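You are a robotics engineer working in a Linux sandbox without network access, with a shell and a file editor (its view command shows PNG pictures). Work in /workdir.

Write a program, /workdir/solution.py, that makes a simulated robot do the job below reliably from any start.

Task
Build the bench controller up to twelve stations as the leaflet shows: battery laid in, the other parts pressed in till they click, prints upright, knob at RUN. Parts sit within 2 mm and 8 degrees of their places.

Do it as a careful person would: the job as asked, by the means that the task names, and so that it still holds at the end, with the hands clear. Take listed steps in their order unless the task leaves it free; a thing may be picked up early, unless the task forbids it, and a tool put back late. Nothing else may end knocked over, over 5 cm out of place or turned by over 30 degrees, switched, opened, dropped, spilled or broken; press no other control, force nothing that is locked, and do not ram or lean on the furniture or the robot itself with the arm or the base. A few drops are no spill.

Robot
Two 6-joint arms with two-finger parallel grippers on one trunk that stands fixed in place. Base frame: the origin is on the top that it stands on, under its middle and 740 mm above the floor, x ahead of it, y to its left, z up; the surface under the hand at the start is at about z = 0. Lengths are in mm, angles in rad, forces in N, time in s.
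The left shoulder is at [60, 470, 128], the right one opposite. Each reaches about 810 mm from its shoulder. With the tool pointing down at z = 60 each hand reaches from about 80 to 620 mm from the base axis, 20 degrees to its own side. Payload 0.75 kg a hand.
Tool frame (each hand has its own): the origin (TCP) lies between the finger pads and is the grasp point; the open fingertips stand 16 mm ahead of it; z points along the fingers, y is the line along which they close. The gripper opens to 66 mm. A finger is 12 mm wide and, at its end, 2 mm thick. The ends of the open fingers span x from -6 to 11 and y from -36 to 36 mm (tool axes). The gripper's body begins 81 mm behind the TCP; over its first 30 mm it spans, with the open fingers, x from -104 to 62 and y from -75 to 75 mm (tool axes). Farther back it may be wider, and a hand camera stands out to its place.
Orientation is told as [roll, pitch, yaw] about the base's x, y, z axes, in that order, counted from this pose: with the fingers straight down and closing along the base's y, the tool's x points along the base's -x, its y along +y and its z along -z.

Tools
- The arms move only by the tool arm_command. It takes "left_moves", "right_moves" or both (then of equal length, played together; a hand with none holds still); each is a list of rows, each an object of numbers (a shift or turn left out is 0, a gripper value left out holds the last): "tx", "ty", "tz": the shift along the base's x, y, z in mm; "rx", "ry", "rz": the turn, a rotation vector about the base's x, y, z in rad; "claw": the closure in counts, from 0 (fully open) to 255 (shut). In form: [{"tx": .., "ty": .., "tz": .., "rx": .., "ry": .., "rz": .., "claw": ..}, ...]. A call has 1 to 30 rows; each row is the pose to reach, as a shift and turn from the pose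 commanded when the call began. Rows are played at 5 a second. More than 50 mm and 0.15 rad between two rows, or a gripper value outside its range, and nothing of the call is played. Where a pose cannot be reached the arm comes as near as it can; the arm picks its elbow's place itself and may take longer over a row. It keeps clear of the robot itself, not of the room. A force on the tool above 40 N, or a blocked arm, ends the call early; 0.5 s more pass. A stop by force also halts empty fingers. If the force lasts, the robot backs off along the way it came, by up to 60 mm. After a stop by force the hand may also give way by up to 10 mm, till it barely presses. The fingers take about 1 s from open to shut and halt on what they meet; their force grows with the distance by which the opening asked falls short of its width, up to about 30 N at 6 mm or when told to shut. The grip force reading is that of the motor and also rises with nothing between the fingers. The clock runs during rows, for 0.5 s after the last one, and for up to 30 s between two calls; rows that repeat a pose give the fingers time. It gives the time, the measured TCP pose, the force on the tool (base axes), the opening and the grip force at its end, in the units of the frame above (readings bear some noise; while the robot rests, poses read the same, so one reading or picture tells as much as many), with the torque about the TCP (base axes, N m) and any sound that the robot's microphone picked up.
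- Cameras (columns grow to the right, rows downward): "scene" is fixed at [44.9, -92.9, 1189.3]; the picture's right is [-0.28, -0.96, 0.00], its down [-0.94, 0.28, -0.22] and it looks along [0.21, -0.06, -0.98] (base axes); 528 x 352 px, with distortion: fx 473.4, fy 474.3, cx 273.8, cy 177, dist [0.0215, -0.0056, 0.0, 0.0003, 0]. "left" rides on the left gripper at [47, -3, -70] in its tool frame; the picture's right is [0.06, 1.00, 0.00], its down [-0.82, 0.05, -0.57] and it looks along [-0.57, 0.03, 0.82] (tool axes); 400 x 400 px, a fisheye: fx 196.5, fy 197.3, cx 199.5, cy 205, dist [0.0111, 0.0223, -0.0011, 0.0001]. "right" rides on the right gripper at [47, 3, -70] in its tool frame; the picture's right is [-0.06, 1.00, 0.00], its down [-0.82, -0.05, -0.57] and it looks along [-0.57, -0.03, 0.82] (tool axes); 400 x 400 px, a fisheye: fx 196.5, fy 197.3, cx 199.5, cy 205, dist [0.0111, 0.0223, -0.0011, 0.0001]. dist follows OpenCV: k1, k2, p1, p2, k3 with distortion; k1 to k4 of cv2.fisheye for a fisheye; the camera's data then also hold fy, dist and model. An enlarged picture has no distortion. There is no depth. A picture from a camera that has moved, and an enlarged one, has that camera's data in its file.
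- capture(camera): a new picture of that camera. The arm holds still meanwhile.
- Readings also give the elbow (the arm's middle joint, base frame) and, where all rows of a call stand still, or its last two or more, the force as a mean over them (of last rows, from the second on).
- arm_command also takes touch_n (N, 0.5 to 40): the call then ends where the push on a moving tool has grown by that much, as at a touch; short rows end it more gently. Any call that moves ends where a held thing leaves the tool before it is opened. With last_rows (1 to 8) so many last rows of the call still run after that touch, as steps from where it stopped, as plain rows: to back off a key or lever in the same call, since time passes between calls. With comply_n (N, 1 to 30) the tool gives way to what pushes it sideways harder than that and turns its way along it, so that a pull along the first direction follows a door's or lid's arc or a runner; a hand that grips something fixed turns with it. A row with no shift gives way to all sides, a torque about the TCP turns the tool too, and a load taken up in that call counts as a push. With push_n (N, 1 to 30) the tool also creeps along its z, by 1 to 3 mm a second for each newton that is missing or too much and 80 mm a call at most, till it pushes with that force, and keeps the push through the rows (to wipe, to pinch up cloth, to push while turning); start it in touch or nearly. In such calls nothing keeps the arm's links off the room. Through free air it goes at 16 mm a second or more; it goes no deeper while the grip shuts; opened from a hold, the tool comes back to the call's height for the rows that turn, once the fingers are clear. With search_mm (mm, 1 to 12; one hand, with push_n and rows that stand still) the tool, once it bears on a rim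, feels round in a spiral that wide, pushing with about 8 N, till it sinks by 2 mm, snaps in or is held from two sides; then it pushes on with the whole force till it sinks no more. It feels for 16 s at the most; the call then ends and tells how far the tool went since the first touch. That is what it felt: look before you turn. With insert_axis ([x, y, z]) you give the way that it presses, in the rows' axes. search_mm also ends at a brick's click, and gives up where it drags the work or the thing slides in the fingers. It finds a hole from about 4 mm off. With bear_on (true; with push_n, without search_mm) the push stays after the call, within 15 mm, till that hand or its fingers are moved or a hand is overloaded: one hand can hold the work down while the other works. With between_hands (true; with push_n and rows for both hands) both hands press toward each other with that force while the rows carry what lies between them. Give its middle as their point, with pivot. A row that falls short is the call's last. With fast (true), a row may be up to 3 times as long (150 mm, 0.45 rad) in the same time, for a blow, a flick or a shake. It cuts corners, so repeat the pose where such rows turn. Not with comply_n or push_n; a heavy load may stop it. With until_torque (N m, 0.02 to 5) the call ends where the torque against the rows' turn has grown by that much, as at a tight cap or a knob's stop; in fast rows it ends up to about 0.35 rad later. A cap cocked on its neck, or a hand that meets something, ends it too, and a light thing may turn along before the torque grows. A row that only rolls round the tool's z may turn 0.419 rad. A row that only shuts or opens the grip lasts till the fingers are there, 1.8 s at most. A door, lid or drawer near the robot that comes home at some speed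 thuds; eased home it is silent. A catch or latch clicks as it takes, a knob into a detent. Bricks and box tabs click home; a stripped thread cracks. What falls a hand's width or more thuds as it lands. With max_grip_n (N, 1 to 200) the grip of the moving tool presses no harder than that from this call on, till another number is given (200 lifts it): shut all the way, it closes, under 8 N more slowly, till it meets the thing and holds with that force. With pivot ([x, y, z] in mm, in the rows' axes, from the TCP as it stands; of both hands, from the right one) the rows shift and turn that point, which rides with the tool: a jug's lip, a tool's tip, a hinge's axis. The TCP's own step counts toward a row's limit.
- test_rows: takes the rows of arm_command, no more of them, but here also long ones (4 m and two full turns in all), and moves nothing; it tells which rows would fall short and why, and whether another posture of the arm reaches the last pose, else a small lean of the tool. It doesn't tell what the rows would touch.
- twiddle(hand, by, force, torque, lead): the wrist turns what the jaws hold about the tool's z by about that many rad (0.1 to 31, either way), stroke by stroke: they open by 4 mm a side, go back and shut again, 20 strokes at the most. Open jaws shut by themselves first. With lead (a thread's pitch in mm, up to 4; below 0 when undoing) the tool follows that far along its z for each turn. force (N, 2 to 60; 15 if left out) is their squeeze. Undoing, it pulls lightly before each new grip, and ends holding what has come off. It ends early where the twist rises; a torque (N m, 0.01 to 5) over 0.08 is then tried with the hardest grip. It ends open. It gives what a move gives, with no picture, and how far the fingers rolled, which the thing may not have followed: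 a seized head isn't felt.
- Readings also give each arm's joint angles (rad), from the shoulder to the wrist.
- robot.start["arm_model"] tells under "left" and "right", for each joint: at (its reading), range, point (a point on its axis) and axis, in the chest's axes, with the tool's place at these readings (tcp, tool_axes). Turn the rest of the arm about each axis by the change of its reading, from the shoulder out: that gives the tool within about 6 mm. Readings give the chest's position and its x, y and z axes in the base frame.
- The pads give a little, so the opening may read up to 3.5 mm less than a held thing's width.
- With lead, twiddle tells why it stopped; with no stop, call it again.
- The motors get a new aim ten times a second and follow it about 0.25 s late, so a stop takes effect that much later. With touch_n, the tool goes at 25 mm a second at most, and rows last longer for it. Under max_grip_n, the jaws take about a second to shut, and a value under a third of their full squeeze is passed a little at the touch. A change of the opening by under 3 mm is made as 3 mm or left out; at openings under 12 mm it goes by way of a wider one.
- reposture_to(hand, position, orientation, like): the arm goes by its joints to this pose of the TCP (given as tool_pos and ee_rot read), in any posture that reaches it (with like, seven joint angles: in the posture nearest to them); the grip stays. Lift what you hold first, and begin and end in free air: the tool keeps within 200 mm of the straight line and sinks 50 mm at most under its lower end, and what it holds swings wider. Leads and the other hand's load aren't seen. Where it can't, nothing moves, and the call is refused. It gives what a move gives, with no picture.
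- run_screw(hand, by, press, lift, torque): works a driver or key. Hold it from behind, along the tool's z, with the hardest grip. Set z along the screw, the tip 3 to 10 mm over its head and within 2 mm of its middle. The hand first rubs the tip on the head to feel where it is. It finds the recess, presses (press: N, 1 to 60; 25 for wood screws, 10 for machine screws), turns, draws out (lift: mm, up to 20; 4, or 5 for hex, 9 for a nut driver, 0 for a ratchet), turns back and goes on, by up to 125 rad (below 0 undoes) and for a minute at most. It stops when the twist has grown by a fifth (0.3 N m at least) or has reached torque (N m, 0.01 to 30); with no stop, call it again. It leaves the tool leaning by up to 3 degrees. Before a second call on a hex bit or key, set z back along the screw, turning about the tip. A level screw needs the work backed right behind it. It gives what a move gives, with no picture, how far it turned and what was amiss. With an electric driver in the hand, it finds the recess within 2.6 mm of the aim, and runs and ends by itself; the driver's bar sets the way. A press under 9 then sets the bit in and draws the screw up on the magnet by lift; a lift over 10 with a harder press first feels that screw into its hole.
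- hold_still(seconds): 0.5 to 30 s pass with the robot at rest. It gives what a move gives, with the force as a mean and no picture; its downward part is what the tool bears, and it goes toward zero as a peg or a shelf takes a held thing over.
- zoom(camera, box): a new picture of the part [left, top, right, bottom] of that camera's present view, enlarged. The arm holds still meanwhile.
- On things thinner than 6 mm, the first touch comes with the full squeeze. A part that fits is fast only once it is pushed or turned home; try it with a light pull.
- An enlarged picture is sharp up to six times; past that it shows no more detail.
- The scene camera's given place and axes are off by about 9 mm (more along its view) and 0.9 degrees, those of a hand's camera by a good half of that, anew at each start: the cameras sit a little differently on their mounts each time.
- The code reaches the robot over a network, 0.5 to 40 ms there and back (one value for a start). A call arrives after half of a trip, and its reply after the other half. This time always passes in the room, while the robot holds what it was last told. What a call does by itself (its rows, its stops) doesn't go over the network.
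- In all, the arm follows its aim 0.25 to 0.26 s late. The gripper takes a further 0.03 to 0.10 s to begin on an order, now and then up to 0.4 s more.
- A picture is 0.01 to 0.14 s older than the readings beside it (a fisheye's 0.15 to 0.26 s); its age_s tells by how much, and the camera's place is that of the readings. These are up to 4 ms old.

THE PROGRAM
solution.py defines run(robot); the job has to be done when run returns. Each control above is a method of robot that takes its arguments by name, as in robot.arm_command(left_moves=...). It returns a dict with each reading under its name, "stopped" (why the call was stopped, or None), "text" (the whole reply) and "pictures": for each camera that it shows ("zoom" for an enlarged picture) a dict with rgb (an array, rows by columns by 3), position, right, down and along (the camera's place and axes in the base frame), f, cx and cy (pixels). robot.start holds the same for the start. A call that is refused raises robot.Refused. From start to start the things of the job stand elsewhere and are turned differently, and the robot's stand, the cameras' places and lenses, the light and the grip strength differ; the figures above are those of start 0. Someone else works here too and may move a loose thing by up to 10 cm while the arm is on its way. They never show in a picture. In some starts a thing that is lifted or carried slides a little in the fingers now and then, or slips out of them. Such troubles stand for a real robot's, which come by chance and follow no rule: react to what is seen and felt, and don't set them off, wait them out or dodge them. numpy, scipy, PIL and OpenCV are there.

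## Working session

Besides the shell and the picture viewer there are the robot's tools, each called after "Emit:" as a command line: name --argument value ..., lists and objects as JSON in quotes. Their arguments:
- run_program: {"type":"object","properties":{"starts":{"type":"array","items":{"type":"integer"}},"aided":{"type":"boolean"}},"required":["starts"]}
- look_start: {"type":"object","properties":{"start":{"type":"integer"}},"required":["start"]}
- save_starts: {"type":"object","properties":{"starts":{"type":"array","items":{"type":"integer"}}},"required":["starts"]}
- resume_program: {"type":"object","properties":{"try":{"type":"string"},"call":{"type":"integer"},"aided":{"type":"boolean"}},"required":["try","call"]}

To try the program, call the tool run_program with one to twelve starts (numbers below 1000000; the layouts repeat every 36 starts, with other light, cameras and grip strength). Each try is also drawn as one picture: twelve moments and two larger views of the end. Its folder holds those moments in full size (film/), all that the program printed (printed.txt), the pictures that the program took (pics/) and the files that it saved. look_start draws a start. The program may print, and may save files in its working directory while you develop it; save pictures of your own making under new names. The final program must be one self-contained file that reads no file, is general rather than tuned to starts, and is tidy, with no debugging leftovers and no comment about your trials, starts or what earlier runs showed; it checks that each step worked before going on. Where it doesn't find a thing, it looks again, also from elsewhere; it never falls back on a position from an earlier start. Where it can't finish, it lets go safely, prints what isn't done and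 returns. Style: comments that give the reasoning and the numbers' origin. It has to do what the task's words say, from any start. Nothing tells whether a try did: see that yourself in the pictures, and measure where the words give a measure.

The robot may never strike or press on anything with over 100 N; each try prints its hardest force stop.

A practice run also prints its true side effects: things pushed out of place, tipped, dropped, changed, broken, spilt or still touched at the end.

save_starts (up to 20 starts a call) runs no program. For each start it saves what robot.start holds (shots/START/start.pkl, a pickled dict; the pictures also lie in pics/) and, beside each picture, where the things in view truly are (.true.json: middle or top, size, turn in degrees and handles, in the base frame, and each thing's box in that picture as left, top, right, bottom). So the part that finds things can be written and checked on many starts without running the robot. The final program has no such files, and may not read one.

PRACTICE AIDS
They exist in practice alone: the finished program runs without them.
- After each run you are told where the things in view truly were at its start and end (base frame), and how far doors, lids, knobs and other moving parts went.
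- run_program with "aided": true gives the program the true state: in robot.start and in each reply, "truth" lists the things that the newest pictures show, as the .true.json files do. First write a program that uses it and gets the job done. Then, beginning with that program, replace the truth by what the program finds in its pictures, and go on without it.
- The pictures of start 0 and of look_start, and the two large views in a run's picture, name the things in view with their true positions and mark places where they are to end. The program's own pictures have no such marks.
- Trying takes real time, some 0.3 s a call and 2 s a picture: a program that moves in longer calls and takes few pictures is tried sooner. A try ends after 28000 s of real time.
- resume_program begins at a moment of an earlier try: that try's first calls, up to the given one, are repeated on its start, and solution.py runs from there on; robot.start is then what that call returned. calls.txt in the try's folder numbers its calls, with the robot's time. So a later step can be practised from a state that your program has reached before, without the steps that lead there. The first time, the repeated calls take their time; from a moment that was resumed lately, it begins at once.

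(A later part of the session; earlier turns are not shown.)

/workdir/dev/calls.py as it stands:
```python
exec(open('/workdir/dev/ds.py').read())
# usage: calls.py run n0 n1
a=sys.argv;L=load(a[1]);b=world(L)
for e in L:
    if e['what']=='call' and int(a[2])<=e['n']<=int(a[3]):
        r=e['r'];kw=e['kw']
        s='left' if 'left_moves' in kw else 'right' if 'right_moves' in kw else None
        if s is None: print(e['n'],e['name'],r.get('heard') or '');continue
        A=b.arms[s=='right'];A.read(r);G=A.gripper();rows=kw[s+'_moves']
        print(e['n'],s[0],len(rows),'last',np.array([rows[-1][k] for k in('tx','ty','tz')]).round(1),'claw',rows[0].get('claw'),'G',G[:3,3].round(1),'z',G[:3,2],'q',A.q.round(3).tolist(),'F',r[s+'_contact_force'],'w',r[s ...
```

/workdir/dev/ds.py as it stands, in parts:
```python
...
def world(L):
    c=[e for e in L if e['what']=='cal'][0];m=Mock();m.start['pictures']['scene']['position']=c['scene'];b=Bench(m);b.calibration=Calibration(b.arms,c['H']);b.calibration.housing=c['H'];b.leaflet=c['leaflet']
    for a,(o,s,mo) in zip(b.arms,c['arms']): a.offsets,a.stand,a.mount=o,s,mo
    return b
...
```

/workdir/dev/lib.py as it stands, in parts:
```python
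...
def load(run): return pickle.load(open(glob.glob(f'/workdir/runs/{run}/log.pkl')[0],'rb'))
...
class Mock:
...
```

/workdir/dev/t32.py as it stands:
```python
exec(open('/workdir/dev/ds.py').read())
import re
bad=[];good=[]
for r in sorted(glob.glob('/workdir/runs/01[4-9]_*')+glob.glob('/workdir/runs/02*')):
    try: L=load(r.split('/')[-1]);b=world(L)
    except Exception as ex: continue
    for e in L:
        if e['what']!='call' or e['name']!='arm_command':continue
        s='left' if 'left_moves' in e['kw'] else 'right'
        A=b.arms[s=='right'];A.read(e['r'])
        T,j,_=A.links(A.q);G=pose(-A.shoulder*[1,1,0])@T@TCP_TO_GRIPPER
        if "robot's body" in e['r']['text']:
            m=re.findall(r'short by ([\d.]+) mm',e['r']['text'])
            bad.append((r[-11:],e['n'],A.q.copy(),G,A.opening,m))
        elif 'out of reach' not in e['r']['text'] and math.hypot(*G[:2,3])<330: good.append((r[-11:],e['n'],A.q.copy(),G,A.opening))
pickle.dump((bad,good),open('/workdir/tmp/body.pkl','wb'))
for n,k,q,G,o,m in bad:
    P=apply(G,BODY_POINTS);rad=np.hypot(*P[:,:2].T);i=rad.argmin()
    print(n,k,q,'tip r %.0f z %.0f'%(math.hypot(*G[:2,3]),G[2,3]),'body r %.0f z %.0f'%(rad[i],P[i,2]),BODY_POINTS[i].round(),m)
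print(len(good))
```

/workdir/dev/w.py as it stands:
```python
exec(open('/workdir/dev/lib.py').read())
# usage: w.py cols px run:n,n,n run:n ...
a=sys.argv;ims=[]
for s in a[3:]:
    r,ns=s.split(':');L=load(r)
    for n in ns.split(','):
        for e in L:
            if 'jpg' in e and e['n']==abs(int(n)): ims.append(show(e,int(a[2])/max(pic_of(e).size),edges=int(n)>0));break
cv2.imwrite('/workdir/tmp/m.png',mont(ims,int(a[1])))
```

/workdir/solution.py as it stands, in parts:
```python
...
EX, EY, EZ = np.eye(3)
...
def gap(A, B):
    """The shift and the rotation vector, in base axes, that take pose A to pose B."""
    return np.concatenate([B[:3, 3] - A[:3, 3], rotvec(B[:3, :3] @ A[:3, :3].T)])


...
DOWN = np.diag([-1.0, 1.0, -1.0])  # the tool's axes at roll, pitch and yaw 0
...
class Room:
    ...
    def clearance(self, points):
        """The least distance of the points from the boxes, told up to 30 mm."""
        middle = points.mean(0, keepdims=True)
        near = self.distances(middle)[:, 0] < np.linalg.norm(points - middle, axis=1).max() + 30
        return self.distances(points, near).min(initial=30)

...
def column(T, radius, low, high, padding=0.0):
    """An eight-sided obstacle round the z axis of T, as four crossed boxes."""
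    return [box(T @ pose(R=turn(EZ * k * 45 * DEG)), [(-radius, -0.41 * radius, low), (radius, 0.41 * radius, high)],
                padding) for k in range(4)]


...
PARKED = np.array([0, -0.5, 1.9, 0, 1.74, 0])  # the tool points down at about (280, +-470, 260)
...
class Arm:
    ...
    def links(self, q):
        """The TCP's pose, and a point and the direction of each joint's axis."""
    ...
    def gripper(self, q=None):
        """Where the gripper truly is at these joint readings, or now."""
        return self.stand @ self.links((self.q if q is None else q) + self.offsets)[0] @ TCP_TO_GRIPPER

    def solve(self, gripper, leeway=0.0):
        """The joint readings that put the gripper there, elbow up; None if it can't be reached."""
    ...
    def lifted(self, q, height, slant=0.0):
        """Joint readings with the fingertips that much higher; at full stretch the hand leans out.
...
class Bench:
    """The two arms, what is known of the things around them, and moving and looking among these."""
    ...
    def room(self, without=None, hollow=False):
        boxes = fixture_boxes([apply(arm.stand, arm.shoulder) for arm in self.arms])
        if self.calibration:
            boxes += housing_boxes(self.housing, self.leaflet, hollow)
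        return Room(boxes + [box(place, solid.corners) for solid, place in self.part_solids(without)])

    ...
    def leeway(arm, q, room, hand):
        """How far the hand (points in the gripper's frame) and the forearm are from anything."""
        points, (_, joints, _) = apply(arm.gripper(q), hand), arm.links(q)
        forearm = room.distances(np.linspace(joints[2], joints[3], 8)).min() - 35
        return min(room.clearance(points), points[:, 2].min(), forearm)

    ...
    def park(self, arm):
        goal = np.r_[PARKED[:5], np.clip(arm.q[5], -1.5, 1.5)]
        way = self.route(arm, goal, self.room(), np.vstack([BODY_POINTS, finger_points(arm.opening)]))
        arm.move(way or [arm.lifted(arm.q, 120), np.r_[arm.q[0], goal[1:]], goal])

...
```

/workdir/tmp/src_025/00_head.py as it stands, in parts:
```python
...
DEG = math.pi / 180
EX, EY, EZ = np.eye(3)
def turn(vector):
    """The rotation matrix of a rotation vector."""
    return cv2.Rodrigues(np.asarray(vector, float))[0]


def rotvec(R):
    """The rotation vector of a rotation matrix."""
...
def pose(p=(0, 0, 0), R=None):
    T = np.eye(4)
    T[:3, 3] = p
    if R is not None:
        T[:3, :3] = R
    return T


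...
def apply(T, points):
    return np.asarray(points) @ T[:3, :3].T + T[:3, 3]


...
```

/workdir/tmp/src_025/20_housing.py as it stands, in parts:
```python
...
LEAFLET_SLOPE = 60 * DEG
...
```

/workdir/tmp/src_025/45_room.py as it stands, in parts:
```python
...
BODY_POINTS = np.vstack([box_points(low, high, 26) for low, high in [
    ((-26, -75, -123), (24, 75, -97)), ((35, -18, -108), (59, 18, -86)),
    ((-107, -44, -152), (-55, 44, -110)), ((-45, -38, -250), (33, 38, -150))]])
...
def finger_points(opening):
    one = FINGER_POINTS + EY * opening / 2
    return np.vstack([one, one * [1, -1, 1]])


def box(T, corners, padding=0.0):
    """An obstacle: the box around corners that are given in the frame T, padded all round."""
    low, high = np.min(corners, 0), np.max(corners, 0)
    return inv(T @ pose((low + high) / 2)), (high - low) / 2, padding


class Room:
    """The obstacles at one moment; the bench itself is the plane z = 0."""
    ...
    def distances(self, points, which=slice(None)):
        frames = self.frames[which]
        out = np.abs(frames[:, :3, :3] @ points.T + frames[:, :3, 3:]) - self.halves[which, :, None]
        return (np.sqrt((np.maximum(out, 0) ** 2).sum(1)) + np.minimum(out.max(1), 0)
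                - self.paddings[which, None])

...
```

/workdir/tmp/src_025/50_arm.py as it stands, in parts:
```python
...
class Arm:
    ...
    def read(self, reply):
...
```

```bash
cd /workdir && export OMP_NUM_THREADS=1; python dev/calls.py 026_start27 140 158 | cut -c1-230; echo; python dev/calls.py 026_start20 823 828 | cut -c1-230; cat dev/t16.py; python dev/w.py 3 450 026_start27:143,146,158
```

```text
140 l 20 last [ -51.3 -161.4 -142.2] claw 158 G [468.7  38.1  60.5] z [ 0.2   0.09 -0.98] q [-0.861, 0.974, 0.507, 0.114, 1.597, 1.664] F [-7.4, 7.7, -1.2] w 25.5   
141 l 1 last [-1.  -1.6 -1.3] claw 158 G [469.6  37.5  58.7] z [ 0.21  0.09 -0.97] q [-0.861, 0.983, 0.495, 0.116, 1.6, 1.687] F [-8.2, 9.8, -1.5] w 25.5   
142 hold_still 
144 l 4 last [ -2.5  -1.  -28.7] claw None G [469.4  38.4  34.9] z [ 0.19  0.12 -0.97] q [-0.864, 1.039, 0.465, 0.127, 1.609, 1.684] F [-0.7, 1.7, 2.8] w 25.5   
145 hold_still 
147 l 1 last [ -2.   -1.5 -10.7] claw None G [474.7  42.   25.9] z [ 0.19  0.12 -0.97] q [-0.854, 1.042, 0.49, 0.129, 1.58, 1.679] F [4.0, -1.3, 3.8] w 25.4   
148 l 1 last [-4.  -3.3  0.3] claw None G [474.5  42.1  24.8] z [ 0.19  0.12 -0.97] q [-0.854, 1.043, 0.492, 0.126, 1.579, 1.678] F [8.0, -4.2, 6.4] w 25.1   
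149 l 1 last [-3.9 -3.4  0.9] claw None G [474.4  42.2  24.7] z [ 0.19  0.12 -0.97] q [-0.854, 1.05, 0.477, 0.126, 1.589, 1.678] F [-3.6, 11.9, 1.4] w 25.5   
150 l 5 last [-0.8 -3.8 -1. ] claw None G [475.   39.4  15.9] z [ 0.19  0.11 -0.97] q [-0.855, 1.047, 0.513, 0.123, 1.546, 1.668] F [11.8, -4.6, 3.9] w 25.2   
151 l 1 last [-3.6 -1.5 -3.4] claw None G [474.4  40.1  11.5] z [ 0.2   0.11 -0.97] q [-0.855, 1.034, 0.554, 0.124, 1.517, 1.662] F [17.5, -11.5, 4.3] w 24.6   
152 l 1 last [ -3.5  -0.6 -10.3] claw None G [474.2  40.3  11.4] z [ 0.19  0.11 -0.97] q [-0.855, 1.035, 0.552, 0.124, 1.52, 1.662] F [4.5, 5.3, 2.0] w 24.4   
153 l 1 last [-2.5 -1.7 -0.1] claw None G [473.9  40.8  11. ] z [ 0.19  0.12 -0.97] q [-0.856, 1.052, 0.52, 0.125, 1.545, 1.667] F [1.6, 8.8, 2.8] w 24.6   
154 l 6 last [ 2.3  2.2 55. ] claw None G [474.5  43.7  15.7] z [ 0.18  0.13 -0.97] q [-0.852, 1.055, 0.499, 0.126, 1.572, 1.659] F [-7.8, 9.7, -1.4] w 25.5  stopped in row 6 (left hand):  
155 l 6 last [-0.3  0.9 49.9] claw None G [474.6  44.4  49. ] z [ 0.21  0.11 -0.97] q [-0.853, 0.99, 0.517, 0.132, 1.586, 1.663] F [10.9, -12.2, -0.5] w 22.5   
156 l 1 last [-6.2 -7.2  8.7] claw 158 G [467.8  36.2  59.2] z [ 0.22  0.09 -0.97] q [-0.869, 0.957, 0.546, 0.129, 1.566, 1.673] F [-0.7, 0.7, -2.2] w 25.5   
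157 hold_still 

823 r 6 last [ 0.5  2.  57.3] claw None G [ 270.9 -113.5  109. ] z [-0. -0. -1.] q [1.013, 0.216, 1.627, 0.048, 1.302, 2.629] F [1.1, 0.9, -3.9] w 23.8   
824 r 18 last [ -95.6 -429.9  -66.1] claw 124 G [ 165.8 -549.    82.9] z [-0.43 -0.06 -0.9 ] q [-0.337, -0.331, 2.446, -0.154, 1.445, -0.377] F [5.0, -0.9, 0.3] w 33.9   OUT
825 r 6 last [ 0.4 -0.3 47.9] claw None G [ 162.9 -550.4  128. ] z [-0.43 -0.06 -0.9 ] q [-0.343, -0.426, 2.352, -0.16, 1.622, -0.415] F [0.1, -0.2, -4.5] w 33.9   
826 r 3 last [ -0.3   2.4 -75.2] claw 124 G [ 164.4 -551.6   87.3] z [-0.54 -0.07 -0.84] q [-0.304, -0.232, 2.398, -0.187, 1.525, -0.33] F [0.8, 0.5, 2.7] w 33.9   OUT
827 r 17 last [ -7.2 -15.  -27.3] claw 108 G [ 164.6 -548.5   61.6] z [-0.08  0.62 -0.78] q [-1.059, -0.092, 2.415, 0.276, 1.469, 0.309] F [0.9, -1.3, 2.7] w 37.6   
828 hold_still 
exec(open('/workdir/dev/ds.py').read())
for spec in sys.argv[1:]:
    run,ns=spec.split(':');L=load(run);b=world(L)
    for n in map(int,ns.split(',')):
        e=[e for e in L if e['what']=='call' and e['n']==n][0];P=([dict(parts=[])]+[p for p in L if p['what']=='parts' and p['n']<=n])[-1]
        b.parts=[Part(KIND[k],T) for k,T,_ in P['parts']]
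        s='left' if 'left_moves' in e['kw'] else 'right';A=b.arms[s=='right'];A.read(e['r']);G=A.gripper();room=b.room()
        F=np.array(e['r'][s+'_contact_force']);M=np.array(e['r'][s+'_ft_torque'])*1e3
        print(run,n,'G',G[:3,3].round(),'x',G[:3,0],'F',F,'M',M,'lever(tool)',(np.cross(F,M)/(F@F))@G[:3,:3],'Ftool',F@G[:3,:3],'w',A.opening)
        for name,pts in(('body',BODY_POINTS),('fing',finger_points(A.opening))):
            W=apply(G,pts);d=room.distances(W)
            for i in np.argsort(d.min(1))[:2]:
                j=d[i].argmin();print('   ',name,round(d[i,j],1),'box',room.halves[i].round(),'pt',pts[j].round(),W[j].round())
            print('    z',W[:,2].min().round(1),pts[W[:,2].argmin()])
        J=A.links(A.q)[1];print('    fore',room.distances(np.linspace(J[2],J[3],20)).min().round())
```

View /workdir/tmp/m.png

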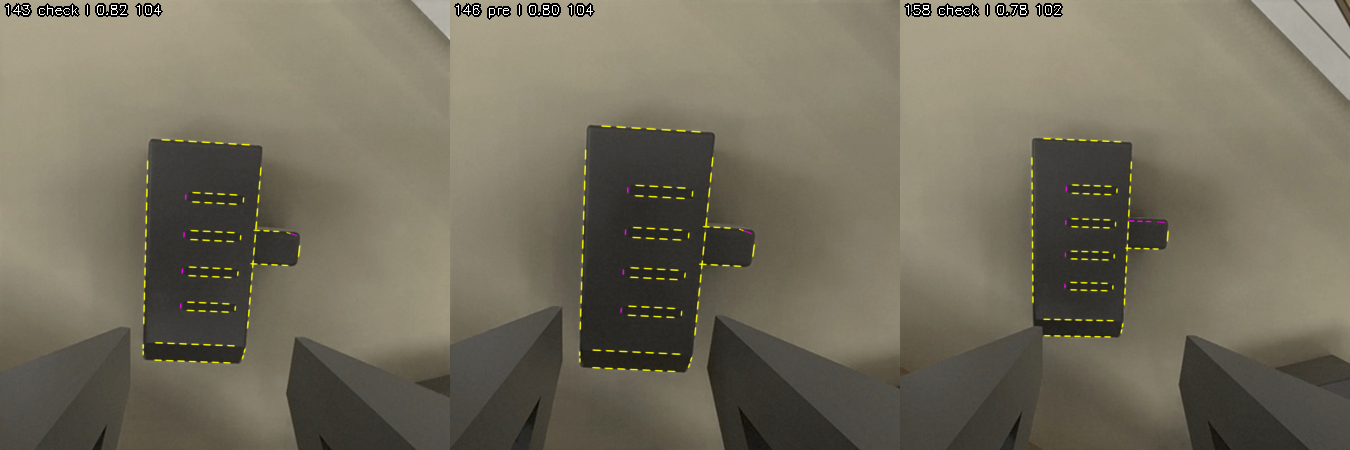

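```bash
cd /workdir && export OMP_NUM_THREADS=1; python dev/t16.py 026_start27:141,144,148,149,151,153,154,155 | cut -c1-230; python - <<'E'
exec(open('/workdir/dev/ds.py').read())
L=load('026_start27');b=world(L)
print(b.housing,b.leaflet, rotvec(b.leaflet@pose(R=turn(-EX*LEAFLET_SLOPE)))/DEG)
print([(e['n'],e['what']) for e in L if e['what']=='leaflet'])
E
ls runs/026_start27/film runs/025_start27/film
```

```text
026_start27 141 G [470.  38.  59.] x [0.83 0.51 0.22] F [-8.2  9.8 -1.5] M [-140.  -50.   10.] lever(tool) [  3.39  -1.09 -10.31] Ftool [ -2.14 -12.67   0.63] w 25.5
    body 55.9 box [147. 113.  42.] pt [-107.  -44. -110.] [335.  11. 141.]
    body 60.0 box [ 3.  3. 44.] pt [-107.   44. -110.] [381. -64. 144.]
    z 140.9 [-107.  -44. -110.]
    fing 18.4 box [147. 113.  42.] pt [-14. -33. -42.] [432.  55.  95.]
    fing 35.0 box [11. 22. 11.] pt [ -5. -13.   0.] [459.  46.  57.]
    z 57.1 [ -5.1  -14.25   0.  ]
    fore 171.0
026_start27 144 G [469.  38.  35.] x [0.83 0.51 0.23] F [-0.7  1.7  2.8] M [170. 180.   0.] lever(tool) [-24.34 -59.48  32.49] Ftool [ 0.91 -1.82 -2.66] w 25.5
    body 32.6 box [147. 113.  42.] pt [-107.   44. -110.] [382. -66. 118.]
    body 36.7 box [ 3.  3. 44.] pt [-107.   44. -110.] [382. -66. 118.]
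    z 117.7 [-107.   44. -110.]
    fing 8.2 box [147. 113.  42.] pt [-17. -38. -54.] [426.  56.  84.]
    fing 11.5 box [11. 22. 11.] pt [-5. 13.  0.] [472.  25.  34.]
    z 33.7 [-5.1  14.25  0.  ]
    fore 152.0
026_start27 148 G [474.  42.  25.] x [0.83 0.51 0.23] F [ 8.  -4.2  6.4] M [230. 650. -70.] lever(tool) [ -6.23 -30.85 -52.99] Ftool [ 5.91  7.78 -5.22] w 25.1
    body 22.7 box [147. 113.  42.] pt [-107.   44. -110.] [388. -64. 108.]
    body 34.4 box [ 3.  3. 44.] pt [-107.   44. -110.] [388. -64. 108.]
    z 107.7 [-107.   44. -110.]
    fing 1.4 box [11. 22. 11.] pt [-5. 13.  0.] [477.  29.  24.]
    fing 5.1 box [147. 113.  42.] pt [-20. -44. -68.] [422.  61.  87.]
    z 23.6 [-5.1  14.05  0.  ]
    fore 147.0
026_start27 149 G [474.  42.  25.] x [0.83 0.52 0.23] F [-3.6 11.9  1.4] M [-220.  280. -230.] lever(tool) [-17.95  -4.5  -14.69] Ftool [  3.47 -12.01  -0.57] w 25.5
    body 22.5 box [147. 113.  42.] pt [-107.   44. -110.] [389. -64. 108.]
    body 34.3 box [ 3.  3. 44.] pt [-107.   44. -110.] [389. -64. 108.]
    z 107.5 [-107.   44. -110.]
    fing 1.3 box [11. 22. 11.] pt [-5. 13.  0.] [477.  29.  23.]
    fing 5.0 box [147. 113.  42.] pt [-20. -44. -68.] [422.  61.  87.]
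    z 23.5 [-5.1  14.25  0.  ]
    fore 146.0
026_start27 151 G [474.  40.  11.] x [0.83 0.52 0.23] F [ 17.5 -11.5   4.3] M [330. 740. -50.] lever(tool) [  6.13  -6.96 -36.26] Ftool [ 9.48 19.05 -2.05] w 24.6
    body 9.1 box [147. 113.  42.] pt [-107.  -44. -110.] [341.  10.  94.]
    body 27.9 box [ 3.  3. 44.] pt [-107.   44. -110.] [388. -65.  95.]
    z 94.2 [-107.  -44. -110.]
    fing 0.8 box [11. 22. 11.] pt [ -5. -12.   0.] [464.  48.  10.]
    fing 1.3 box [8. 3. 6.] pt [ 7. 13. -6.] [486.  32.  19.]
    z 10.2 [ -5.1 -13.8   0. ]
    fore 141.0
026_start27 153 G [474.  41.  11.] x [0.83 0.51 0.22] F [1.6 8.8 2.8] M [-80. 510. -40.] lever(tool) [-13.82  -9.25 -20.9 ] Ftool [ 6.48 -6.63 -1.35] w 24.6
    body 8.9 box [147. 113.  42.] pt [-107.   44. -110.] [388. -65.  94.]
    body 27.7 box [ 3.  3. 44.] pt [-107.   44. -110.] [388. -65.  94.]
    z 93.9 [-107.   44. -110.]
    fing 0.8 box [11. 22. 11.] pt [ 5. 12.  0.] [485.  33.  12.]
    fing 1.4 box [8. 3. 6.] pt [ 7. 13. -6.] [485.  33.  18.]
    z 9.8 [-5.1 13.8  0. ]
    fore 139.0
026_start27 154 G [475.  44.  16.] x [0.82 0.53 0.22] F [-7.8  9.7 -1.4] M [ -50. -120.   10.] lever(tool) [ 2.16 -1.13 -8.79] Ftool [ -1.58 -12.37   1.2 ] w 25.5
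    body 13.4 box [147. 113.  42.] pt [-107.   44. -110.] [391. -64.  98.]
    body 31.6 box [ 3.  3. 44.] pt [-107.   44. -110.] [391. -64.  98.]
    z 98.4 [-107.   44. -110.]
    fing -1.0 box [11. 22. 11.] pt [ 5. 13.  0.] [486.  36.  17.]
    fing -0.3 box [8. 3. 6.] pt [ 5. 14.  0.] [486.  34.  17.]
    z 14.4 [-5.1  14.25  0.  ]
    fore 141.0
026_start27 155 G [475.  44.  49.] x [0.81 0.53 0.23] F [ 10.9 -12.2  -0.5] M [-10.  30.  10.] lever(tool) [-0.35  0.13 -0.87] Ftool [ 2.27 16.15  1.42] w 22.5
    body 44.9 box [147. 113.  42.] pt [-107.  -44. -110.] [341.  12. 130.]
    body 52.9 box [ 3.  3. 44.] pt [-107.   44. -110.] [388. -62. 132.]
    z 129.9 [-107.  -44. -110.]
    fing 17.4 box [147. 113.  42.] pt [-17. -36. -54.] [430.  60.  97.]
    fing 25.8 box [11. 22. 11.] pt [ -5. -11.   0.] [464.  51.  48.]
    z 47.6 [ -5.1  -12.75   0.  ]
    fore 166.0
[[  0.01   1.     0.   304.55]
 [ -1.     0.01   0.     3.62]
 [  0.    -0.     1.     0.06]
 [  0.     0.     0.     1.  ]] [[  1.     0.02  -0.03  44.  ]
 [ -0.03   0.5   -0.87 247.  ]
 [  0.     0.87   0.5    0.  ]
 [  0.     0.     0.     1.  ]] [-0.  0. -2.]
[(37, 'leaflet'), (72, 'leaflet')]
runs/025_start27/film:
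00_0s.png
01_31s.png
02_82s.png
03_132s.png
04_204s.png
05_334s.png
06_517s.png
07_717s.png
08_881s.png
09_1034s.png
10_1273s.png
11_1432s.png

runs/026_start27/film:
00_0s.png
01_31s.png
02_71s.png
03_119s.png
04_190s.png
05_298s.png
06_459s.png
07_638s.png
08_834s.png
09_975s.png
10_1139s.png
11_1286s.png
```

```bash
cd /workdir && export OMP_NUM_THREADS=1 && python dev/t32.py > /dev/null; cat > dev/t34.py <<'E'
exec(open('/workdir/dev/ds.py').read())
bad,good=pickle.load(open('/workdir/tmp/body.pkl','rb'))
bad=[b for b in bad if math.hypot(*b[3][:2,3])<330]
R=Room([box(np.eye(4),[(-200,-103,0),(103,103,75)])])
def d(G,o):
    P=apply(G,BODY_POINTS);a=R.distances(P)[0];F=apply(G,finger_points(o));f=R.distances(F)[0]
    return a.min(),BODY_POINTS[a.argmin()].round(),P[a.argmin()].round(),f.min(),finger_points(o)[f.argmin()].round(),F[f.argmin()].round()
for n,k,q,G,o,m in bad: print('BAD',n,k,'body %.0f %s %s fing %.0f %s %s'%d(G,o),m)
D=[(d(G,o),n,k) for n,k,q,G,o in good]
for x,n,k in sorted(D,key=lambda e:e[0][0])[:36:3]: print('good',n,k,'body %.0f %s %s fing %.0f %s %s'%x)
for x,n,k in sorted(D,key=lambda e:e[0][3])[:60:4]: print('goodf',n,k,'body %.0f %s %s fing %.0f %s %s'%x)
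E
python dev/t34.py
```

```text
BAD 014_start10 547 body 46 [ 24. -75. -97.] [136. -94. 107.] fing 3 [ 5. 33.  0.] [106.  46.  75.] ['5.0']
BAD 014_start15 509 body 54 [ 59.   0. -86.] [ 24. 132. 121.] fing -1 [  5. -33.   0.] [95. 68. 74.] ['3.0']
BAD 015_start16 651 body 38 [-26.  75. -97.] [ -9. 121. 108.] fing -2 [ 14.  37. -42.] [ 55. 101.  69.] ['6.0']
BAD 015_start16 657 body 50 [ 24. -75. -97.] [ -8. 119. 123.] fing -1 [-12. -32. -32.] [ 59. 102.  73.] ['4.0']
BAD 016_start12 841 body -12 [-107.   44. -110.] [79. 91. 40.] fing 27 [-23.  62. -84.] [130.  23.  68.] ['5.0']
BAD 016_start12 849 body -11 [-107.   44. -110.] [80. 92. 40.] fing 27 [-23.  62. -84.] [130.  23.  68.] ['4.0']
BAD 016_start12 857 body -11 [-107.   44. -110.] [78. 92. 40.] fing 26 [-23.  62. -84.] [129.  24.  68.] ['4.0']
BAD 016_start12 865 body -11 [-107.   44. -110.] [78. 92. 40.] fing 26 [-23.  62. -84.] [129.  23.  68.] ['4.0']
BAD 016_start12 873 body -11 [-107.   44. -110.] [79. 92. 41.] fing 26 [-23.  62. -84.] [129.  23.  69.] ['4.0']
BAD 016_start14 768 body 92 [-26.  25. -97.] [ 145. -116.  156.] fing 3 [-5. 21.  0.] [ 92. -85.  78.] ['7.0']
BAD 018_start48 837 body -14 [ -81.   44. -110.] [89. 82. 60.] fing 21 [-23.  62. -84.] [124.  27.  73.] ['4.0']
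BAD 018_start48 857 body -13 [ -81.   44. -110.] [90. 82. 59.] fing 21 [-23.  62. -84.] [124.  28.  72.] ['3.0']
BAD 019_start17 770 body 6 [ 24.  75. -97.] [106. -65.  80.] fing 13 [ 23.  62. -84.] [116. -52.  72.] ['7.0']
BAD 019_start17 779 body 14 [-26. -75. -97.] [104. -53.  89.] fing 13 [-23. -62. -84.] [115. -41.  81.] ['6.0']
BAD 019_start17 791 body 8 [ 24.  75. -97.] [105. -64.  83.] fing 13 [ 23.  62. -84.] [116. -51.  75.] ['9.0']
BAD 019_start17 799 body 13 [-26. -75. -97.] [104. -53.  88.] fing 12 [-23. -62. -84.] [114. -41.  80.] ['6.0']
BAD 019_start17 811 body 8 [ 24.  75. -97.] [105. -63.  83.] fing 13 [ 23.  62. -84.] [116. -50.  75.] ['9.0']
BAD 021_start48 726 body -14 [ -81.   44. -110.] [89. 81. 58.] fing 22 [-23.  62. -84.] [125.  27.  71.] ['7.0']
BAD 021_start48 740 body -14 [ -81.   44. -110.] [89. 81. 60.] fing 22 [-23.  62. -84.] [125.  27.  73.] ['5.0']
BAD 021_start49 349 body 85 [-26.  25. -97.] [ 153. -117.  143.] fing 3 [-5. 32.  0.] [ 81. -92.  78.] ['15.0']
BAD 021_start49 351 body 88 [-26.  25. -97.] [ 143. -113.  153.] fing 4 [-5. 32.  0.] [ 80. -92.  79.] ['13.0']
BAD 021_start49 353 body 73 [-26.  25. -97.] [ 153. -117.  125.] fing -11 [-5. 32.  0.] [ 81. -92.  62.] ['5.0']
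BAD 022_start50 239 body 94 [ -1.  75. -97.] [157. -26. 152.] fing 5 [-5. 26.  0.] [ 95. -81.  80.] ['10.0']
BAD 023_start53 738 body 8 [ 24.  75. -97.] [105. -64.  82.] fing 12 [ 23.  62. -84.] [115. -51.  75.] ['9.0']
BAD 023_start53 746 body 14 [-26. -75. -97.] [104. -52.  89.] fing 13 [-23. -62. -84.] [115. -40.  80.] ['6.0']
BAD 023_start53 758 body 8 [ 24.  75. -97.] [105. -62.  83.] fing 13 [ 23.  62. -84.] [116. -49.  75.] ['3.0']
BAD 023_start53 766 body 14 [-26. -75. -97.] [105. -54.  88.] fing 14 [-23. -62. -84.] [116. -41.  80.] ['6.0']
BAD 023_start53 778 body 6 [ 24.  75. -97.] [106. -64.  80.] fing 14 [ 23.  62. -84.] [117. -51.  73.] ['7.0']
BAD 024_start89 755 body 15 [-26. -75. -97.] [104. -54.  90.] fing 13 [-23. -62. -84.] [115. -41.  81.] ['7.0']
BAD 024_start89 767 body 5 [ 24.  75. -97.] [106. -64.  79.] fing 14 [ 23.  62. -84.] [117. -52.  72.] ['9.0']
BAD 024_start89 772 body 6 [ 24.  75. -97.] [107. -64.  80.] fing 14 [ 23.  62. -84.] [117. -51.  73.] ['9.0']
BAD 024_start89 781 body 13 [-26. -75. -97.] [103. -53.  88.] fing 12 [-23. -62. -84.] [114. -41.  80.] ['6.0']
BAD 024_start89 793 body 6 [ 24.  75. -97.] [106. -64.  80.] fing 14 [ 23.  62. -84.] [117. -51.  73.] ['8.0']
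BAD 026_start20 824 body 100 [ 35. -18. -86.] [115. -94. 174.] fing 8 [ 0. 18.  0.] [106. -56.  83.] ['15.0']
BAD 026_start20 826 body 104 [ 35. -18. -86.] [125. -95. 177.] fing 11 [-5. 18.  0.] [109. -58.  84.] ['24.0']
good 018_start48 834 body -14 [ -81.   44. -110.] [89. 82. 61.] fing 21 [-23.  62. -84.] [124.  28.  74.]
good 021_start48 737 body -13 [ -81.   44. -110.] [88. 81. 62.] fing 21 [-23.  62. -84.] [124.  27.  75.]
good 016_start12 854 body -12 [-107.   44. -110.] [79. 91. 46.] fing 27 [-23.  62. -84.] [130.  23.  75.]
good 017_start10 470 body -5 [-107.  -44. -152.] [ 45. -98.  63.] fing 50 [-23. -41. -84.] [ 152. -111.   60.]
good /016_start8 260 body -4 [-107.   44. -152.] [ 99. -24.  66.] fing 33 [-23.  60. -84.] [ 120. -131.   62.]
good 020_start44 236 body -2 [-107.   44. -152.] [101. -23.  64.] fing 33 [-23.  60. -84.] [ 121. -130.   61.]
good 023_start80 269 body -1 [-107.   44. -152.] [102. -23.  65.] fing 32 [-23.  69. -84.] [ 113. -133.   62.]
good 016_start14 168 body -1 [-26. -75. -97.] [ 70. -93.  74.] fing 25 [-23. -41. -84.] [  73. -128.   64.]
good 020_start44 231 body -1 [-107.   44. -131.] [102. -30.  67.] fing 27 [-23.  69. -84.] [ 110. -128.   81.]
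good 021_start48 728 body 0 [-107.   44. -110.] [78. 91. 75.] fing 39 [-23.  62. -84.] [129.  24. 104.]
good 022_start39 340 body 0 [ 59.  18. -86.] [  90. -101.   75.] fing 26 [ 29.  16. -84.] [ 102. -129.   79.]
good 016_start12 867 body 1 [-107.   44. -110.] [79. 93. 76.] fing 40 [-23.  62. -84.] [131.  25. 103.]
goodf 017_start13 292 body 26 [ 35.  18. -86.] [  99. -110.  100.] fing -19 [  9.  41. -19.] [ 83. -84.  31.]
goodf 016_start14 776 body 26 [ 35.  18. -86.] [ 98. -83. 101.] fing -18 [ 6. 14. -6.] [ 84. -84.  18.]
goodf 021_start48 851 body 70 [ -1.   0. -97.] [ 114. -122.  141.] fing -16 [  6. -13.  -3.] [ 87. -86.  57.]
goodf 016_start14 769 body 73 [-26.  25. -97.] [ 147. -118.  132.] fing -15 [ 0. 19.  0.] [ 88. -84.  58.]
goodf 016_start12 981 body 70 [ -1.   0. -97.] [ 117. -121.  141.] fing -15 [  6. -13.  -3.] [ 88. -85.  58.]
goodf 021_start48 841 body 75 [ 35. -18. -86.] [ 87. -96. 150.] fing -15 [  5. -20.   0.] [ 84. -88.  59.]
goodf 016_start12 971 body 76 [ 35. -18. -86.] [ 88. -97. 151.] fing -14 [  5. -20.   0.] [ 85. -89.  61.]
goodf 018_start48 976 body 74 [ 35. -18. -86.] [ 86. -97. 149.] fing -13 [  5. -20.   0.] [ 83. -90.  58.]
goodf 021_start48 844 body 46 [ 35. -18. -86.] [  88. -100.  121.] fing -11 [  5. -20.   0.] [ 84. -92.  30.]
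goodf /016_start6 773 body 69 [ 35.   0. -86.] [ 98. -94. 144.] fing -10 [  5. -14.   0.] [ 79. -93.  53.]
goodf 022_start42 257 body 28 [ 35.   0. -86.] [ 108. -126.   91.] fing -10 [  5. -26.   0.] [ 70. -93.  11.]
goodf 017_start16 408 body 24 [ -1. -75. -97.] [  11. -124.   86.] fing -7 [  5. -14.   0.] [ 96. -96.  14.]
goodf 019_start16 355 body 24 [ -1. -75. -97.] [  11. -125.   86.] fing -6 [  5. -14.   0.] [ 97. -96.  14.]
goodf 016_start15 876 body 28 [ 35.  18. -86.] [113.  88. 101.] fing -6 [ 14.  37. -42.] [97. 97. 53.]
goodf 015_start16 417 body 62 [-26. -75. -97.] [   1. -144.  122.] fing -5 [  5. -14.   0.] [ 95. -98.  65.]
```

```bash
cd /workdir && export OMP_NUM_THREADS=1 && python - <<'E'
import pickle,math
bad,good=pickle.load(open('/workdir/tmp/body.pkl','rb'))
qs=[b[2].round(3).tolist() for b in bad if math.hypot(*b[3][:2,3])<330][::4]
open('dev/e14.py','w').write('''
def main(robot):
    b = Bench(robot); arm = b.arms[0]
    b.park(arm)
    def test(qs):
        start = arm.links(arm.aim)[0]
        rows = [dict(zip(('tx', 'ty', 'tz', 'rx', 'ry', 'rz'), gap(start, arm.links(q)[0]).tolist())) for q in qs]
        return robot.test_rows(left_moves=rows)
    for i, q in enumerate(np.array(%r)):
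        low = arm.lifted(q, -25)
        try: r = test([*np.linspace(arm.aim, arm.lifted(q, 40), 9)[1:], low])
        except robot.Refused as e: print('refused', e); continue
        print({k: v for k, v in r.items() if k not in ('truth', 'pictures')} if i < 2 else r['text'])
    print(test([PARKED + 0.1])['text'])
    rng = np.random.default_rng(0); out = []
    while len(out) < 700:
        az = rng.uniform(-1.9, 1.9); r = rng.uniform(105, 240)
        R = turn(turn(EZ * rng.uniform(0, 6.28)) @ EX * rng.uniform(0, 1)) @ turn(EZ * rng.uniform(0, 6.28)) @ DOWN
        G = pose(arm.shoulder * [1, 1, 0] + [r * math.cos(az), r * math.sin(az), rng.uniform(8, 90)], R)
        q = arm.solve(G)
        if q is None or not -10 < b.leeway(arm, q, b.room(), np.vstack([BODY_POINTS, finger_points(40)])) < 29: continue
        try: out.append((q, test([*np.linspace(arm.aim, arm.lifted(q, 150), 9)[1:], q])['text']))
        except robot.Refused as e: out.append((q, 'refused ' + str(e)))
    pickle.dump(out, open('tests.pkl', 'wb'))
'''%qs)
E
cat src/*.py dev/harness.py dev/e14.py > solution.py
```

```text
(no output)
```

Emit:
run_program --starts '[0]' --aided true

```text
start 0: the program ran to its end; ended at 12 s after 711 calls; force stops 0; side effects: none; picture: runs/027_start0/film.png
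truly, at the start (base frame, mm): backup battery middle [522.0, -191.0, 9.0], turned -12.0 degrees; two-station module middle [182.0, 2.0, 11.0], turned 135.0 degrees; two-station module middle [306.0, 117.0, 11.0], turned 97.0 degrees; two-station module middle [570.0, 199.0, 11.0], turned -128.0 degrees; two-station module middle [371.0, 93.0, 11.0], turned -124.0 degrees; two-station module middle [429.0, 219.0, 11.0], turned -104.0 degrees; two-station module middle [519.0, 34.0, 11.0], turned -1.0 degrees; green terminal block middle [230.0, -494.0, 10.0], turned 84.0 degrees; green terminal block middle [184.0, -268.0, 10.0], turned 93.0 degrees; green terminal block middle [513.0, -273.0, 10.0], turned 52.0 degrees; green terminal block middle [586.0, -382.0, 10.0], turned 22.0 degrees; green terminal block middle [218.0, -355.0, 10.0], turned -134.0 degrees; green terminal block middle [187.0, -502.0, 10.0], turned -5.0 degrees; white terminal block middle [359.0, -596.0, 10.0], turned -158.0 degrees; blue fuse carrier middle [584.0, 285.0, 8.0], turned -52.0 degrees; orange sensor link middle [244.0, 51.0, 9.0], turned -88.0 degrees
truly, at the end (base frame, mm): backup battery middle [522.0, -191.0, 9.0], turned -12.0 degrees; two-station module middle [182.0, 2.0, 11.0], turned 135.0 degrees; two-station module middle [306.0, 117.0, 11.0], turned 97.0 degrees; two-station module middle [570.0, 199.0, 11.0], turned -128.0 degrees; two-station module middle [371.0, 93.0, 11.0], turned -124.0 degrees; two-station module middle [429.0, 219.0, 11.0], turned -104.0 degrees; two-station module middle [519.0, 34.0, 11.0], turned -1.0 degrees; green terminal block middle [230.0, -494.0, 10.0], turned 84.0 degrees; green terminal block middle [184.0, -268.0, 10.0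], turned 93.0 degrees; green terminal block middle [513.0, -273.0, 10.0], turned 52.0 degrees; green terminal block middle [586.0, -382.0, 10.0], turned 22.0 degrees; green terminal block middle [218.0, -355.0, 10.0], turned -134.0 degrees; green terminal block middle [187.0, -502.0, 10.0], turned -5.0 degrees; white terminal block middle [359.0, -596.0, 10.0], turned -158.0 degrees; blue fuse carrier middle [584.0, 285.0, 8.0], turned -52.0 degrees; orange sensor link middle [244.0, 51.0, 9.0], turned -88.0 degrees
by [0.227, 0.07, -0.105] rad about the base axes)", 'left hand would fall short': "row 9 (row 9: the arm would meet the robot's body; short by 58.0 mm and 0.0 rad; no clear posture reaches the last pose from here; it does with the tool turned by [0.227, 0.07, -0.105] rad about the base axes)"}
{'stopped': None, 'text': "left hand would fall short: row 9 (row 9: the arm would meet the robot's body; short by 24.0 mm and 0.0 rad; no clear posture reaches the last pose from here; it does with the tool turned by [-0.157, 0.14, -0.157] rad about the base axes)", 'left hand would fall short': "row 9 (row 9: the arm would meet the robot's body; short by 24.0 mm and 0.0 rad; no clear posture reaches the last pose from here; it does with the tool turned by [-0.157, 0.14, -0.157] rad about the base axes)"}
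left hand would fall short: row 9 (row 9: the arm would meet the robot's body; short by 24.0 mm and 0.0 rad; no clear posture reaches the last pose from here; it does with the tool turned by [-0.157, 0.14, -0.157] rad about the base axes)
left hand would fall short: row 9 (row 9: the arm would meet the robot's body; short by 24.0 mm and 0.0 rad; no clear posture reaches the last pose from here; it does with the tool turned by [-0.209, 0.087, 0.14] rad about the base axes)
left hand would fall short: row 9 (row 9: the arm would meet the robot's body; short by 22.0 mm and 0.0 rad; no clear posture reaches the last pose from here; it does with the tool turned by [-0.209, 0.087, 0.14] rad about the base axes)
left hand would fall short: row 9 (row 9: the arm would meet the robot's body; short by 28.0 mm and 0.0 rad; no clear posture reaches the last pose from here; it does with the tool turned by [0.436, -0.122, -0.262] rad about the base axes)
left hand would fall short: row 9 (row 9: the arm would meet the robot's body; short by 37.0 mm and 0.0 rad; no clear posture reaches the last pose from here; it does with the tool turned by [-0.035, 0.192, 0.157] rad about the base axes)
left hand would fall short: row 9 (row 9: the arm would meet the robot's body; short by 34.0 mm and 0.0 rad; no clear posture reaches the last pose from here; it does with the tool turned by [-0.035, 0.192, 0.157] rad about the base axes)
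left hand would fall short: row 9 (row 9: the arm would meet the robot's body; short by 24.0 mm and 0.0 rad; no clear posture reaches the last pose from here; it does with the tool turned by [-0.209, 0.087, 0.14] rad about the base axes)
every row is in reach
```

```bash
cd /workdir && export OMP_NUM_THREADS=1 && cp tmp/final_025.py solution.py && cat > dev/t35.py <<'E'
exec(open('/workdir/dev/ds.py').read())
import collections,re
out=pickle.load(open('/workdir/runs/027_start0/tests.pkl','rb'))
print(collections.Counter(re.sub(r'[-\d.]+','#',t)[:95] for q,t in out).most_common(6))
print([t for q,t in out if 'rows' in t][:3])
b=Bench(Mock());a=b.arms[0];room=b.room()
lab=np.array(["robot's body" in t for q,t in out])
hand=np.vstack([BODY_POINTS,finger_points(66)])
body=np.array([b.leeway(a,q,room,BODY_POINTS) for q,t in out]);fing=np.array([room.clearance(apply(a.gripper(q),finger_points(40))) for q,t in out])
ok=(body>4)&(fing>0)
print('model ok',ok.sum(),'of which refused',(ok&lab).sum(),'; model bad',(~ok).sum(),'of which fine',(~ok&~lab).sum())
foot=pose(a.shoulder*[1,1,0])
for r in(85,95,103):
  for h in(60,75,90):
    R=Room(column(foot,r,0,h))
    for o in(40,66):
      d=np.array([R.distances(apply(a.gripper(q),np.vstack([BODY_POINTS,finger_points(o)]))).min() for q,t in out])
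      t=d[ok&lab].max();print(r,h,o,'thr %.0f'%t,'lost good',(ok&~lab&(d<=t)).sum(),np.sort(d[ok&lab])[-4:])
E
python dev/t35.py
```

```text
[('every row is in reach', 520), ("left hand would fall short: row # (row #: the arm would meet the robot's body; short by # mm an", 98), ('left hand would fall short: row #, #, # (row #: joint # at its end (# is at the shoulder); shor', 38), ('left hand would fall short: row #, # (row #: joint # at its end (# is at the shoulder); short b', 33), ('left hand would fall short: row #, #, #, # (row #: joint # at its end (# is at the shoulder); s', 10), ('left hand would fall short: row #, #, #, #, # (row #: joint # at its end (# is at the shoulder)', 1)]
[]
model ok 528 of which refused 47 ; model bad 172 of which fine 121
85 60 40 thr 50 lost good 108 [39.78 42.07 44.26 49.94]
85 60 66 thr 42 lost good 82 [31.58 32.96 33.17 42.02]
85 75 40 thr 43 lost good 99 [38.39 39.63 41.62 43.18]
85 75 66 thr 33 lost good 52 [27.88 27.91 32.45 32.95]
85 90 40 thr 42 lost good 128 [36.54 37.16 38.39 42.21]
85 90 66 thr 32 lost good 73 [27.05 27.42 27.88 31.59]
95 60 40 thr 42 lost good 113 [31.49 32.15 34.38 42.09]
95 60 66 thr 34 lost good 84 [22.46 23.17 23.76 33.78]
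95 75 40 thr 33 lost good 90 [28.09 29.66 33.24 33.47]
95 75 66 thr 25 lost good 55 [18.29 20.61 22.45 24.55]
95 90 40 thr 32 lost good 121 [26.54 27.72 28.09 32.28]
95 90 66 thr 22 lost good 66 [17.05 17.42 17.88 21.59]
103 60 40 thr 36 lost good 119 [24.23 25.95 26.55 35.8 ]
103 60 66 thr 28 lost good 95 [17.32 18.11 18.94 27.77]
103 75 40 thr 27 lost good 89 [20.08 21.7  25.32 26.66]
103 75 66 thr 19 lost good 67 [12.07 13.13 14.45 18.98]
103 90 40 thr 24 lost good 113 [18.54 19.72 20.08 24.37]
103 90 66 thr 14 lost good 62 [ 9.42  9.88 11.16 13.59]
```

```bash
cd /workdir && python - <<'E'
import json,os,pickle
out=pickle.load(open('/workdir/runs/027_start0/tests.pkl','rb'))
for q,t in [o for o in out if 'at its end' in o[1]][:5]: print(q.round(2),t[:200])
L=[l.split() for l in open('runs/025_start20/calls.txt') if l[0].isdigit()]
for l in L:
    n=int(l[0]);p=f'runs/025_start20/pics/{n:03d}_zoom.json'
    if 1010<float(l[1])<1110:
        print(n,l[1],l[3][:4],[round(v) for v in json.load(open(p))['position']] if os.path.exists(p) else '',end=' | ')
E
```

```text
[-1.71  0.32  2.08  0.4   1.49  1.37] left hand would fall short: row 8, 9 (row 8: joint 6 at its end (1 is at the shoulder); short by 14.0 mm and 1.71 rad; another posture of the arm reaches the last pose)
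[-2.04 -0.06  2.54  0.22  1.27  0.99] left hand would fall short: row 8, 9 (row 8: joint 6 at its end (1 is at the shoulder); short by 11.0 mm and 2.147 rad; no clear posture reaches the last pose from here)
[ 1.94  0.2   2.38 -0.65  1.33 -2.81] left hand would fall short: row 6, 7, 8, 9 (row 6: joint 6 at its end (1 is at the shoulder); short by 7.0 mm and 0.977 rad; another posture of the arm reaches the last pose)
[ 1.18 -0.31  2.52 -0.44  1.01 -2.19] left hand would fall short: row 7, 8, 9 (row 7: joint 6 at its end (1 is at the shoulder); short by 6.0 mm and 0.995 rad; another posture of the arm reaches the last pose)
[-1.93 -0.08  2.38  0.3   1.15  2.34] left hand would fall short: row 6, 7, 8, 9 (row 6: joint 6 at its end (1 is at the shoulder); short by 12.0 mm and 1.326 rad; another posture of the arm reaches the last pose)
744 1010.5 arm_  | 745 1011.2 arm_ [181, -134, 97] | 746 1013.5 arm_  | 747 1015.8 arm_  | 748 1016.5 arm_  | 749 1017.3 arm_  | 750 1018.0 arm_  | 751 1018.7 arm_  | 752 1019.6 arm_ [280, -70, 180] | 753 1021.4 arm_  | 754 1022.3 arm_  | 755 1023.8 arm_  | 756 1025.3 arm_  | 757 1026.1 arm_  | 758 1026.8 arm_  | 759 1027.5 arm_  | 760 1028.2 arm_  | 761 1029.9 arm_ [182, -134, 139] | 762 1033.8 arm_  | 763 1037.6 arm_  | 764 1038.6 hold [182, -133, 147] | 765 1038.6 zoom  | 766 1040.2 arm_  | 767 1041.2 hold [183, -133, 119] | 768 1041.3 zoom  | 769 1042.6 arm_  | 770 1043.7 arm_  | 771 1044.5 arm_ [183, -133, 96] | 772 1045.8 arm_  | 773 1052.8 arm_  | 774 1053.8 hold  | 775 1053.8 zoom  | 776 1058.3 arm_  | 777 1059.3 hold [281, -70, 179] | 778 1059.3 zoom [281, -70, 179] | 779 1066.2 arm_  | 780 1070.1 arm_  | 781 1073.6 arm_  | 782 1074.7 hold  | 783 1074.7 zoom  | 784 1076.3 arm_  | 785 1077.4 hold  | 786 1077.4 zoom  | 787 1078.9 arm_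  | 788 1080.1 arm_  | 789 1081.8 arm_  | 790 1086.4 arm_  | 791 1090.9 arm_ [277, -71, 178] | 792 1092.0 arm_ [277, -71, 178] | 793 1094.0 arm_  | 794 1094.9 arm_  | 795 1096.6 arm_  | 796 1097.6 hold  | 797 1097.7 zoom  | 798 1101.3 arm_  | 799 1102.4 hold  | 800 1102.4 zoom  | 801 1105.3 arm_  | 802 1106.3 hold  | 803 1106.4 zoom  | 804 1109.4 arm_  | 
```

```bash
cd /workdir && python - <<'E'
import json,os,glob
L=[l.split() for l in open('runs/025_start20/calls.txt') if l[0].isdigit()]
Z=sorted(glob.glob('runs/025_start20/pics/*_zoom.json'),key=lambda p:int(os.path.basename(p).split('_')[0]))
zs=[l for l in L if l[3]=='zoom'];print(len(Z),len(zs))
pos={l[0]:[round(v) for v in json.load(open(p))['position']] for l,p in zip(zs,Z)}
t=0
for l in L:
    if 700<int(l[0])<790: print(l[0],'%.1f'%(float(l[1])-t),l[3][0],pos.get(l[0],''),end='|')
    t=float(l[1])
E
```

```text
306 306
701 1.5 h |702 4.6 a |703 2.5 a |704 2.0 a |705 1.3 a |706 1.7 a |707 1.1 h |708 0.0 z [182, -134, 139]|709 1.1 a |710 1.1 h |711 0.0 z [182, -133, 147]|712 1.6 a |713 1.0 h |714 0.1 z [183, -133, 119]|715 1.5 a |716 1.1 a |717 1.0 h |718 0.1 z [183, -133, 96]|719 1.7 a |720 4.6 a |721 2.7 a |722 1.6 a |723 1.0 h |724 0.0 z [281, -70, 179]|725 0.0 z [281, -70, 179]|726 1.4 a |727 0.7 a |728 0.7 a |729 1.6 a |730 0.7 a |731 2.3 a |732 2.3 a |733 2.4 a |734 0.7 a |735 1.1 a |736 1.0 h |737 0.0 z [277, -71, 178]|738 0.1 z [277, -71, 178]|739 1.1 a |740 0.8 a |741 0.7 a |742 0.7 a |743 0.7 a |744 1.6 a |745 0.7 a |746 2.3 a |747 2.3 a |748 0.7 a |749 0.8 a |750 0.7 a |751 0.7 a |752 0.9 a |753 1.8 a |754 0.9 a |755 1.5 a |756 1.5 a |757 0.8 a |758 0.7 a |759 0.7 a |760 0.7 a |761 1.7 a |762 3.9 a |763 3.8 a |764 1.0 h |765 0.0 z [186, -539, 154]|766 1.6 a |767 1.0 h |768 0.1 z [191, -540, 127]|769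 1.3 a |770 1.1 a |771 0.8 a |772 1.3 a |773 7.0 a |774 1.0 h |775 0.0 z [178, -569, 161]|776 4.5 a |777 1.0 h |778 0.0 z [208, -439, 128]|779 6.9 a |780 3.9 a |781 3.5 a |782 1.1 h |783 0.0 z [176, -568, 157]|784 1.6 a |785 1.1 h |786 0.0 z [174, -574, 127]|787 1.5 a |788 1.2 a |789 1.7 a |
```

```bash
cd /workdir && cat > solution.py <<'E'
def run(robot):
    print('\n'.join(l for l in robot.start['text'].split('\n') if not l.startswith(('left', 'chest'))))
    robot.capture(camera='right')
    robot.capture(camera='scene')
E
```

```text
(no output)
```

Emit:
resume_program --try "025_start20" --call 762 --aided true

```text
start 20: the program ran to its end; ended at 1034 s after 2 calls; force stops 0; side effects: none; picture: runs/028_start20/film.png
truly, at the start (base frame, mm): backup battery middle [434.0, 220.0, 9.0], turned 53.0 degrees; two-station module middle [214.0, 200.0, 11.0], turned -82.0 degrees; two-station module middle [336.0, 156.0, 11.0], turned 137.0 degrees; two-station module middle [257.0, 302.0, 11.0], turned 0.0 degrees; two-station module middle [573.0, 231.0, 11.0], turned 82.0 degrees; two-station module middle [72.0, 69.0, 11.0], turned -34.0 degrees; two-station module middle [460.0, 470.0, 11.0], turned -115.0 degrees; green terminal block middle [190.0, -488.0, 10.0], turned -82.0 degrees; green terminal block middle [226.0, -331.0, 10.0], turned 48.0 degrees; green terminal block middle [187.0, -163.0, 10.0], turned 46.0 degrees; green terminal block middle [557.0, -295.0, 10.0], turned -141.0 degrees; green terminal block middle [164.0, -548.0, 10.0], turned -172.0 degrees; green terminal block middle [98.0, -186.0, 10.0], turned -131.0 degrees; white terminal block middle [401.0, -253.0, 10.0], turned 117.0 degrees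; blue fuse carrier middle [127.0, 2.0, 8.0], turned 147.0 degrees; orange sensor link middle [381.0, 285.0, 9.0], turned -39.0 degrees
truly, at the end (base frame, mm): backup battery middle [434.0, 220.0, 9.0], turned 53.0 degrees; two-station module middle [319.0, -54.0, 62.0], turned -90.0 degrees; two-station module middle [319.0, -84.0, 62.0], turned -90.0 degrees; two-station module middle [319.0, -114.0, 62.0], turned -90.0 degrees; two-station module middle [319.0, -144.0, 62.0], turned -90.0 degrees; two-station module middle [319.0, -24.0, 62.0], turned -90.0 degrees; two-station module middle [319.0, -174.0, 62.0], turned -90.0 degrees; green terminal block middle [272.0, -114.0, 68.0], turned -90.0 degrees; green terminal block middle [272.0, -84.0, 68.0], turned -91.0 degrees; green terminal block middle [272.0, -54.0, 68.0], turned -90.0 degrees; green terminal block middle [557.0, -295.0, 10.0], turned -141.0 degrees; green terminal block middle [164.0, -548.0, 10.0], turned -172.0 degrees; green terminal block middle [272.0, -24.0, 68.0], turned -91.0 degrees; white terminal block middle [401.0, -253.0, 10.0], turned 117.0 degrees; blue fuse carrier middle [127.0, 2.0, 8.0], turned 147.0 degrees; orange sensor link middle [381.0, 285.0, 9.0], turned -39.0 degrees
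clock: 1033.8
right_tool_pos: [193.0, -537.2, 82.9]
right_ee_rot: [-0.023, 0.417, 0.007]
right_contact_force: [-4.6, 0.3, 0.7]
right_ft_torque: [-0.02, 0.17, 0.04]
right_grip_width: 34.1
right_gripper_force: 0.1
right_joint angles: [-0.283, -0.283, 0.0, 2.445, -0.14, 1.377, -0.241]
right_elbow: [35.0, -463.2, 433.0]
right joints allow a turn about the tool's z of: [3.142, -2.793]
stops so far: 1
stopped in row 16 (right hand): the arm was blocked (arm near the robot's body); the commanded pose is now the measured one
```

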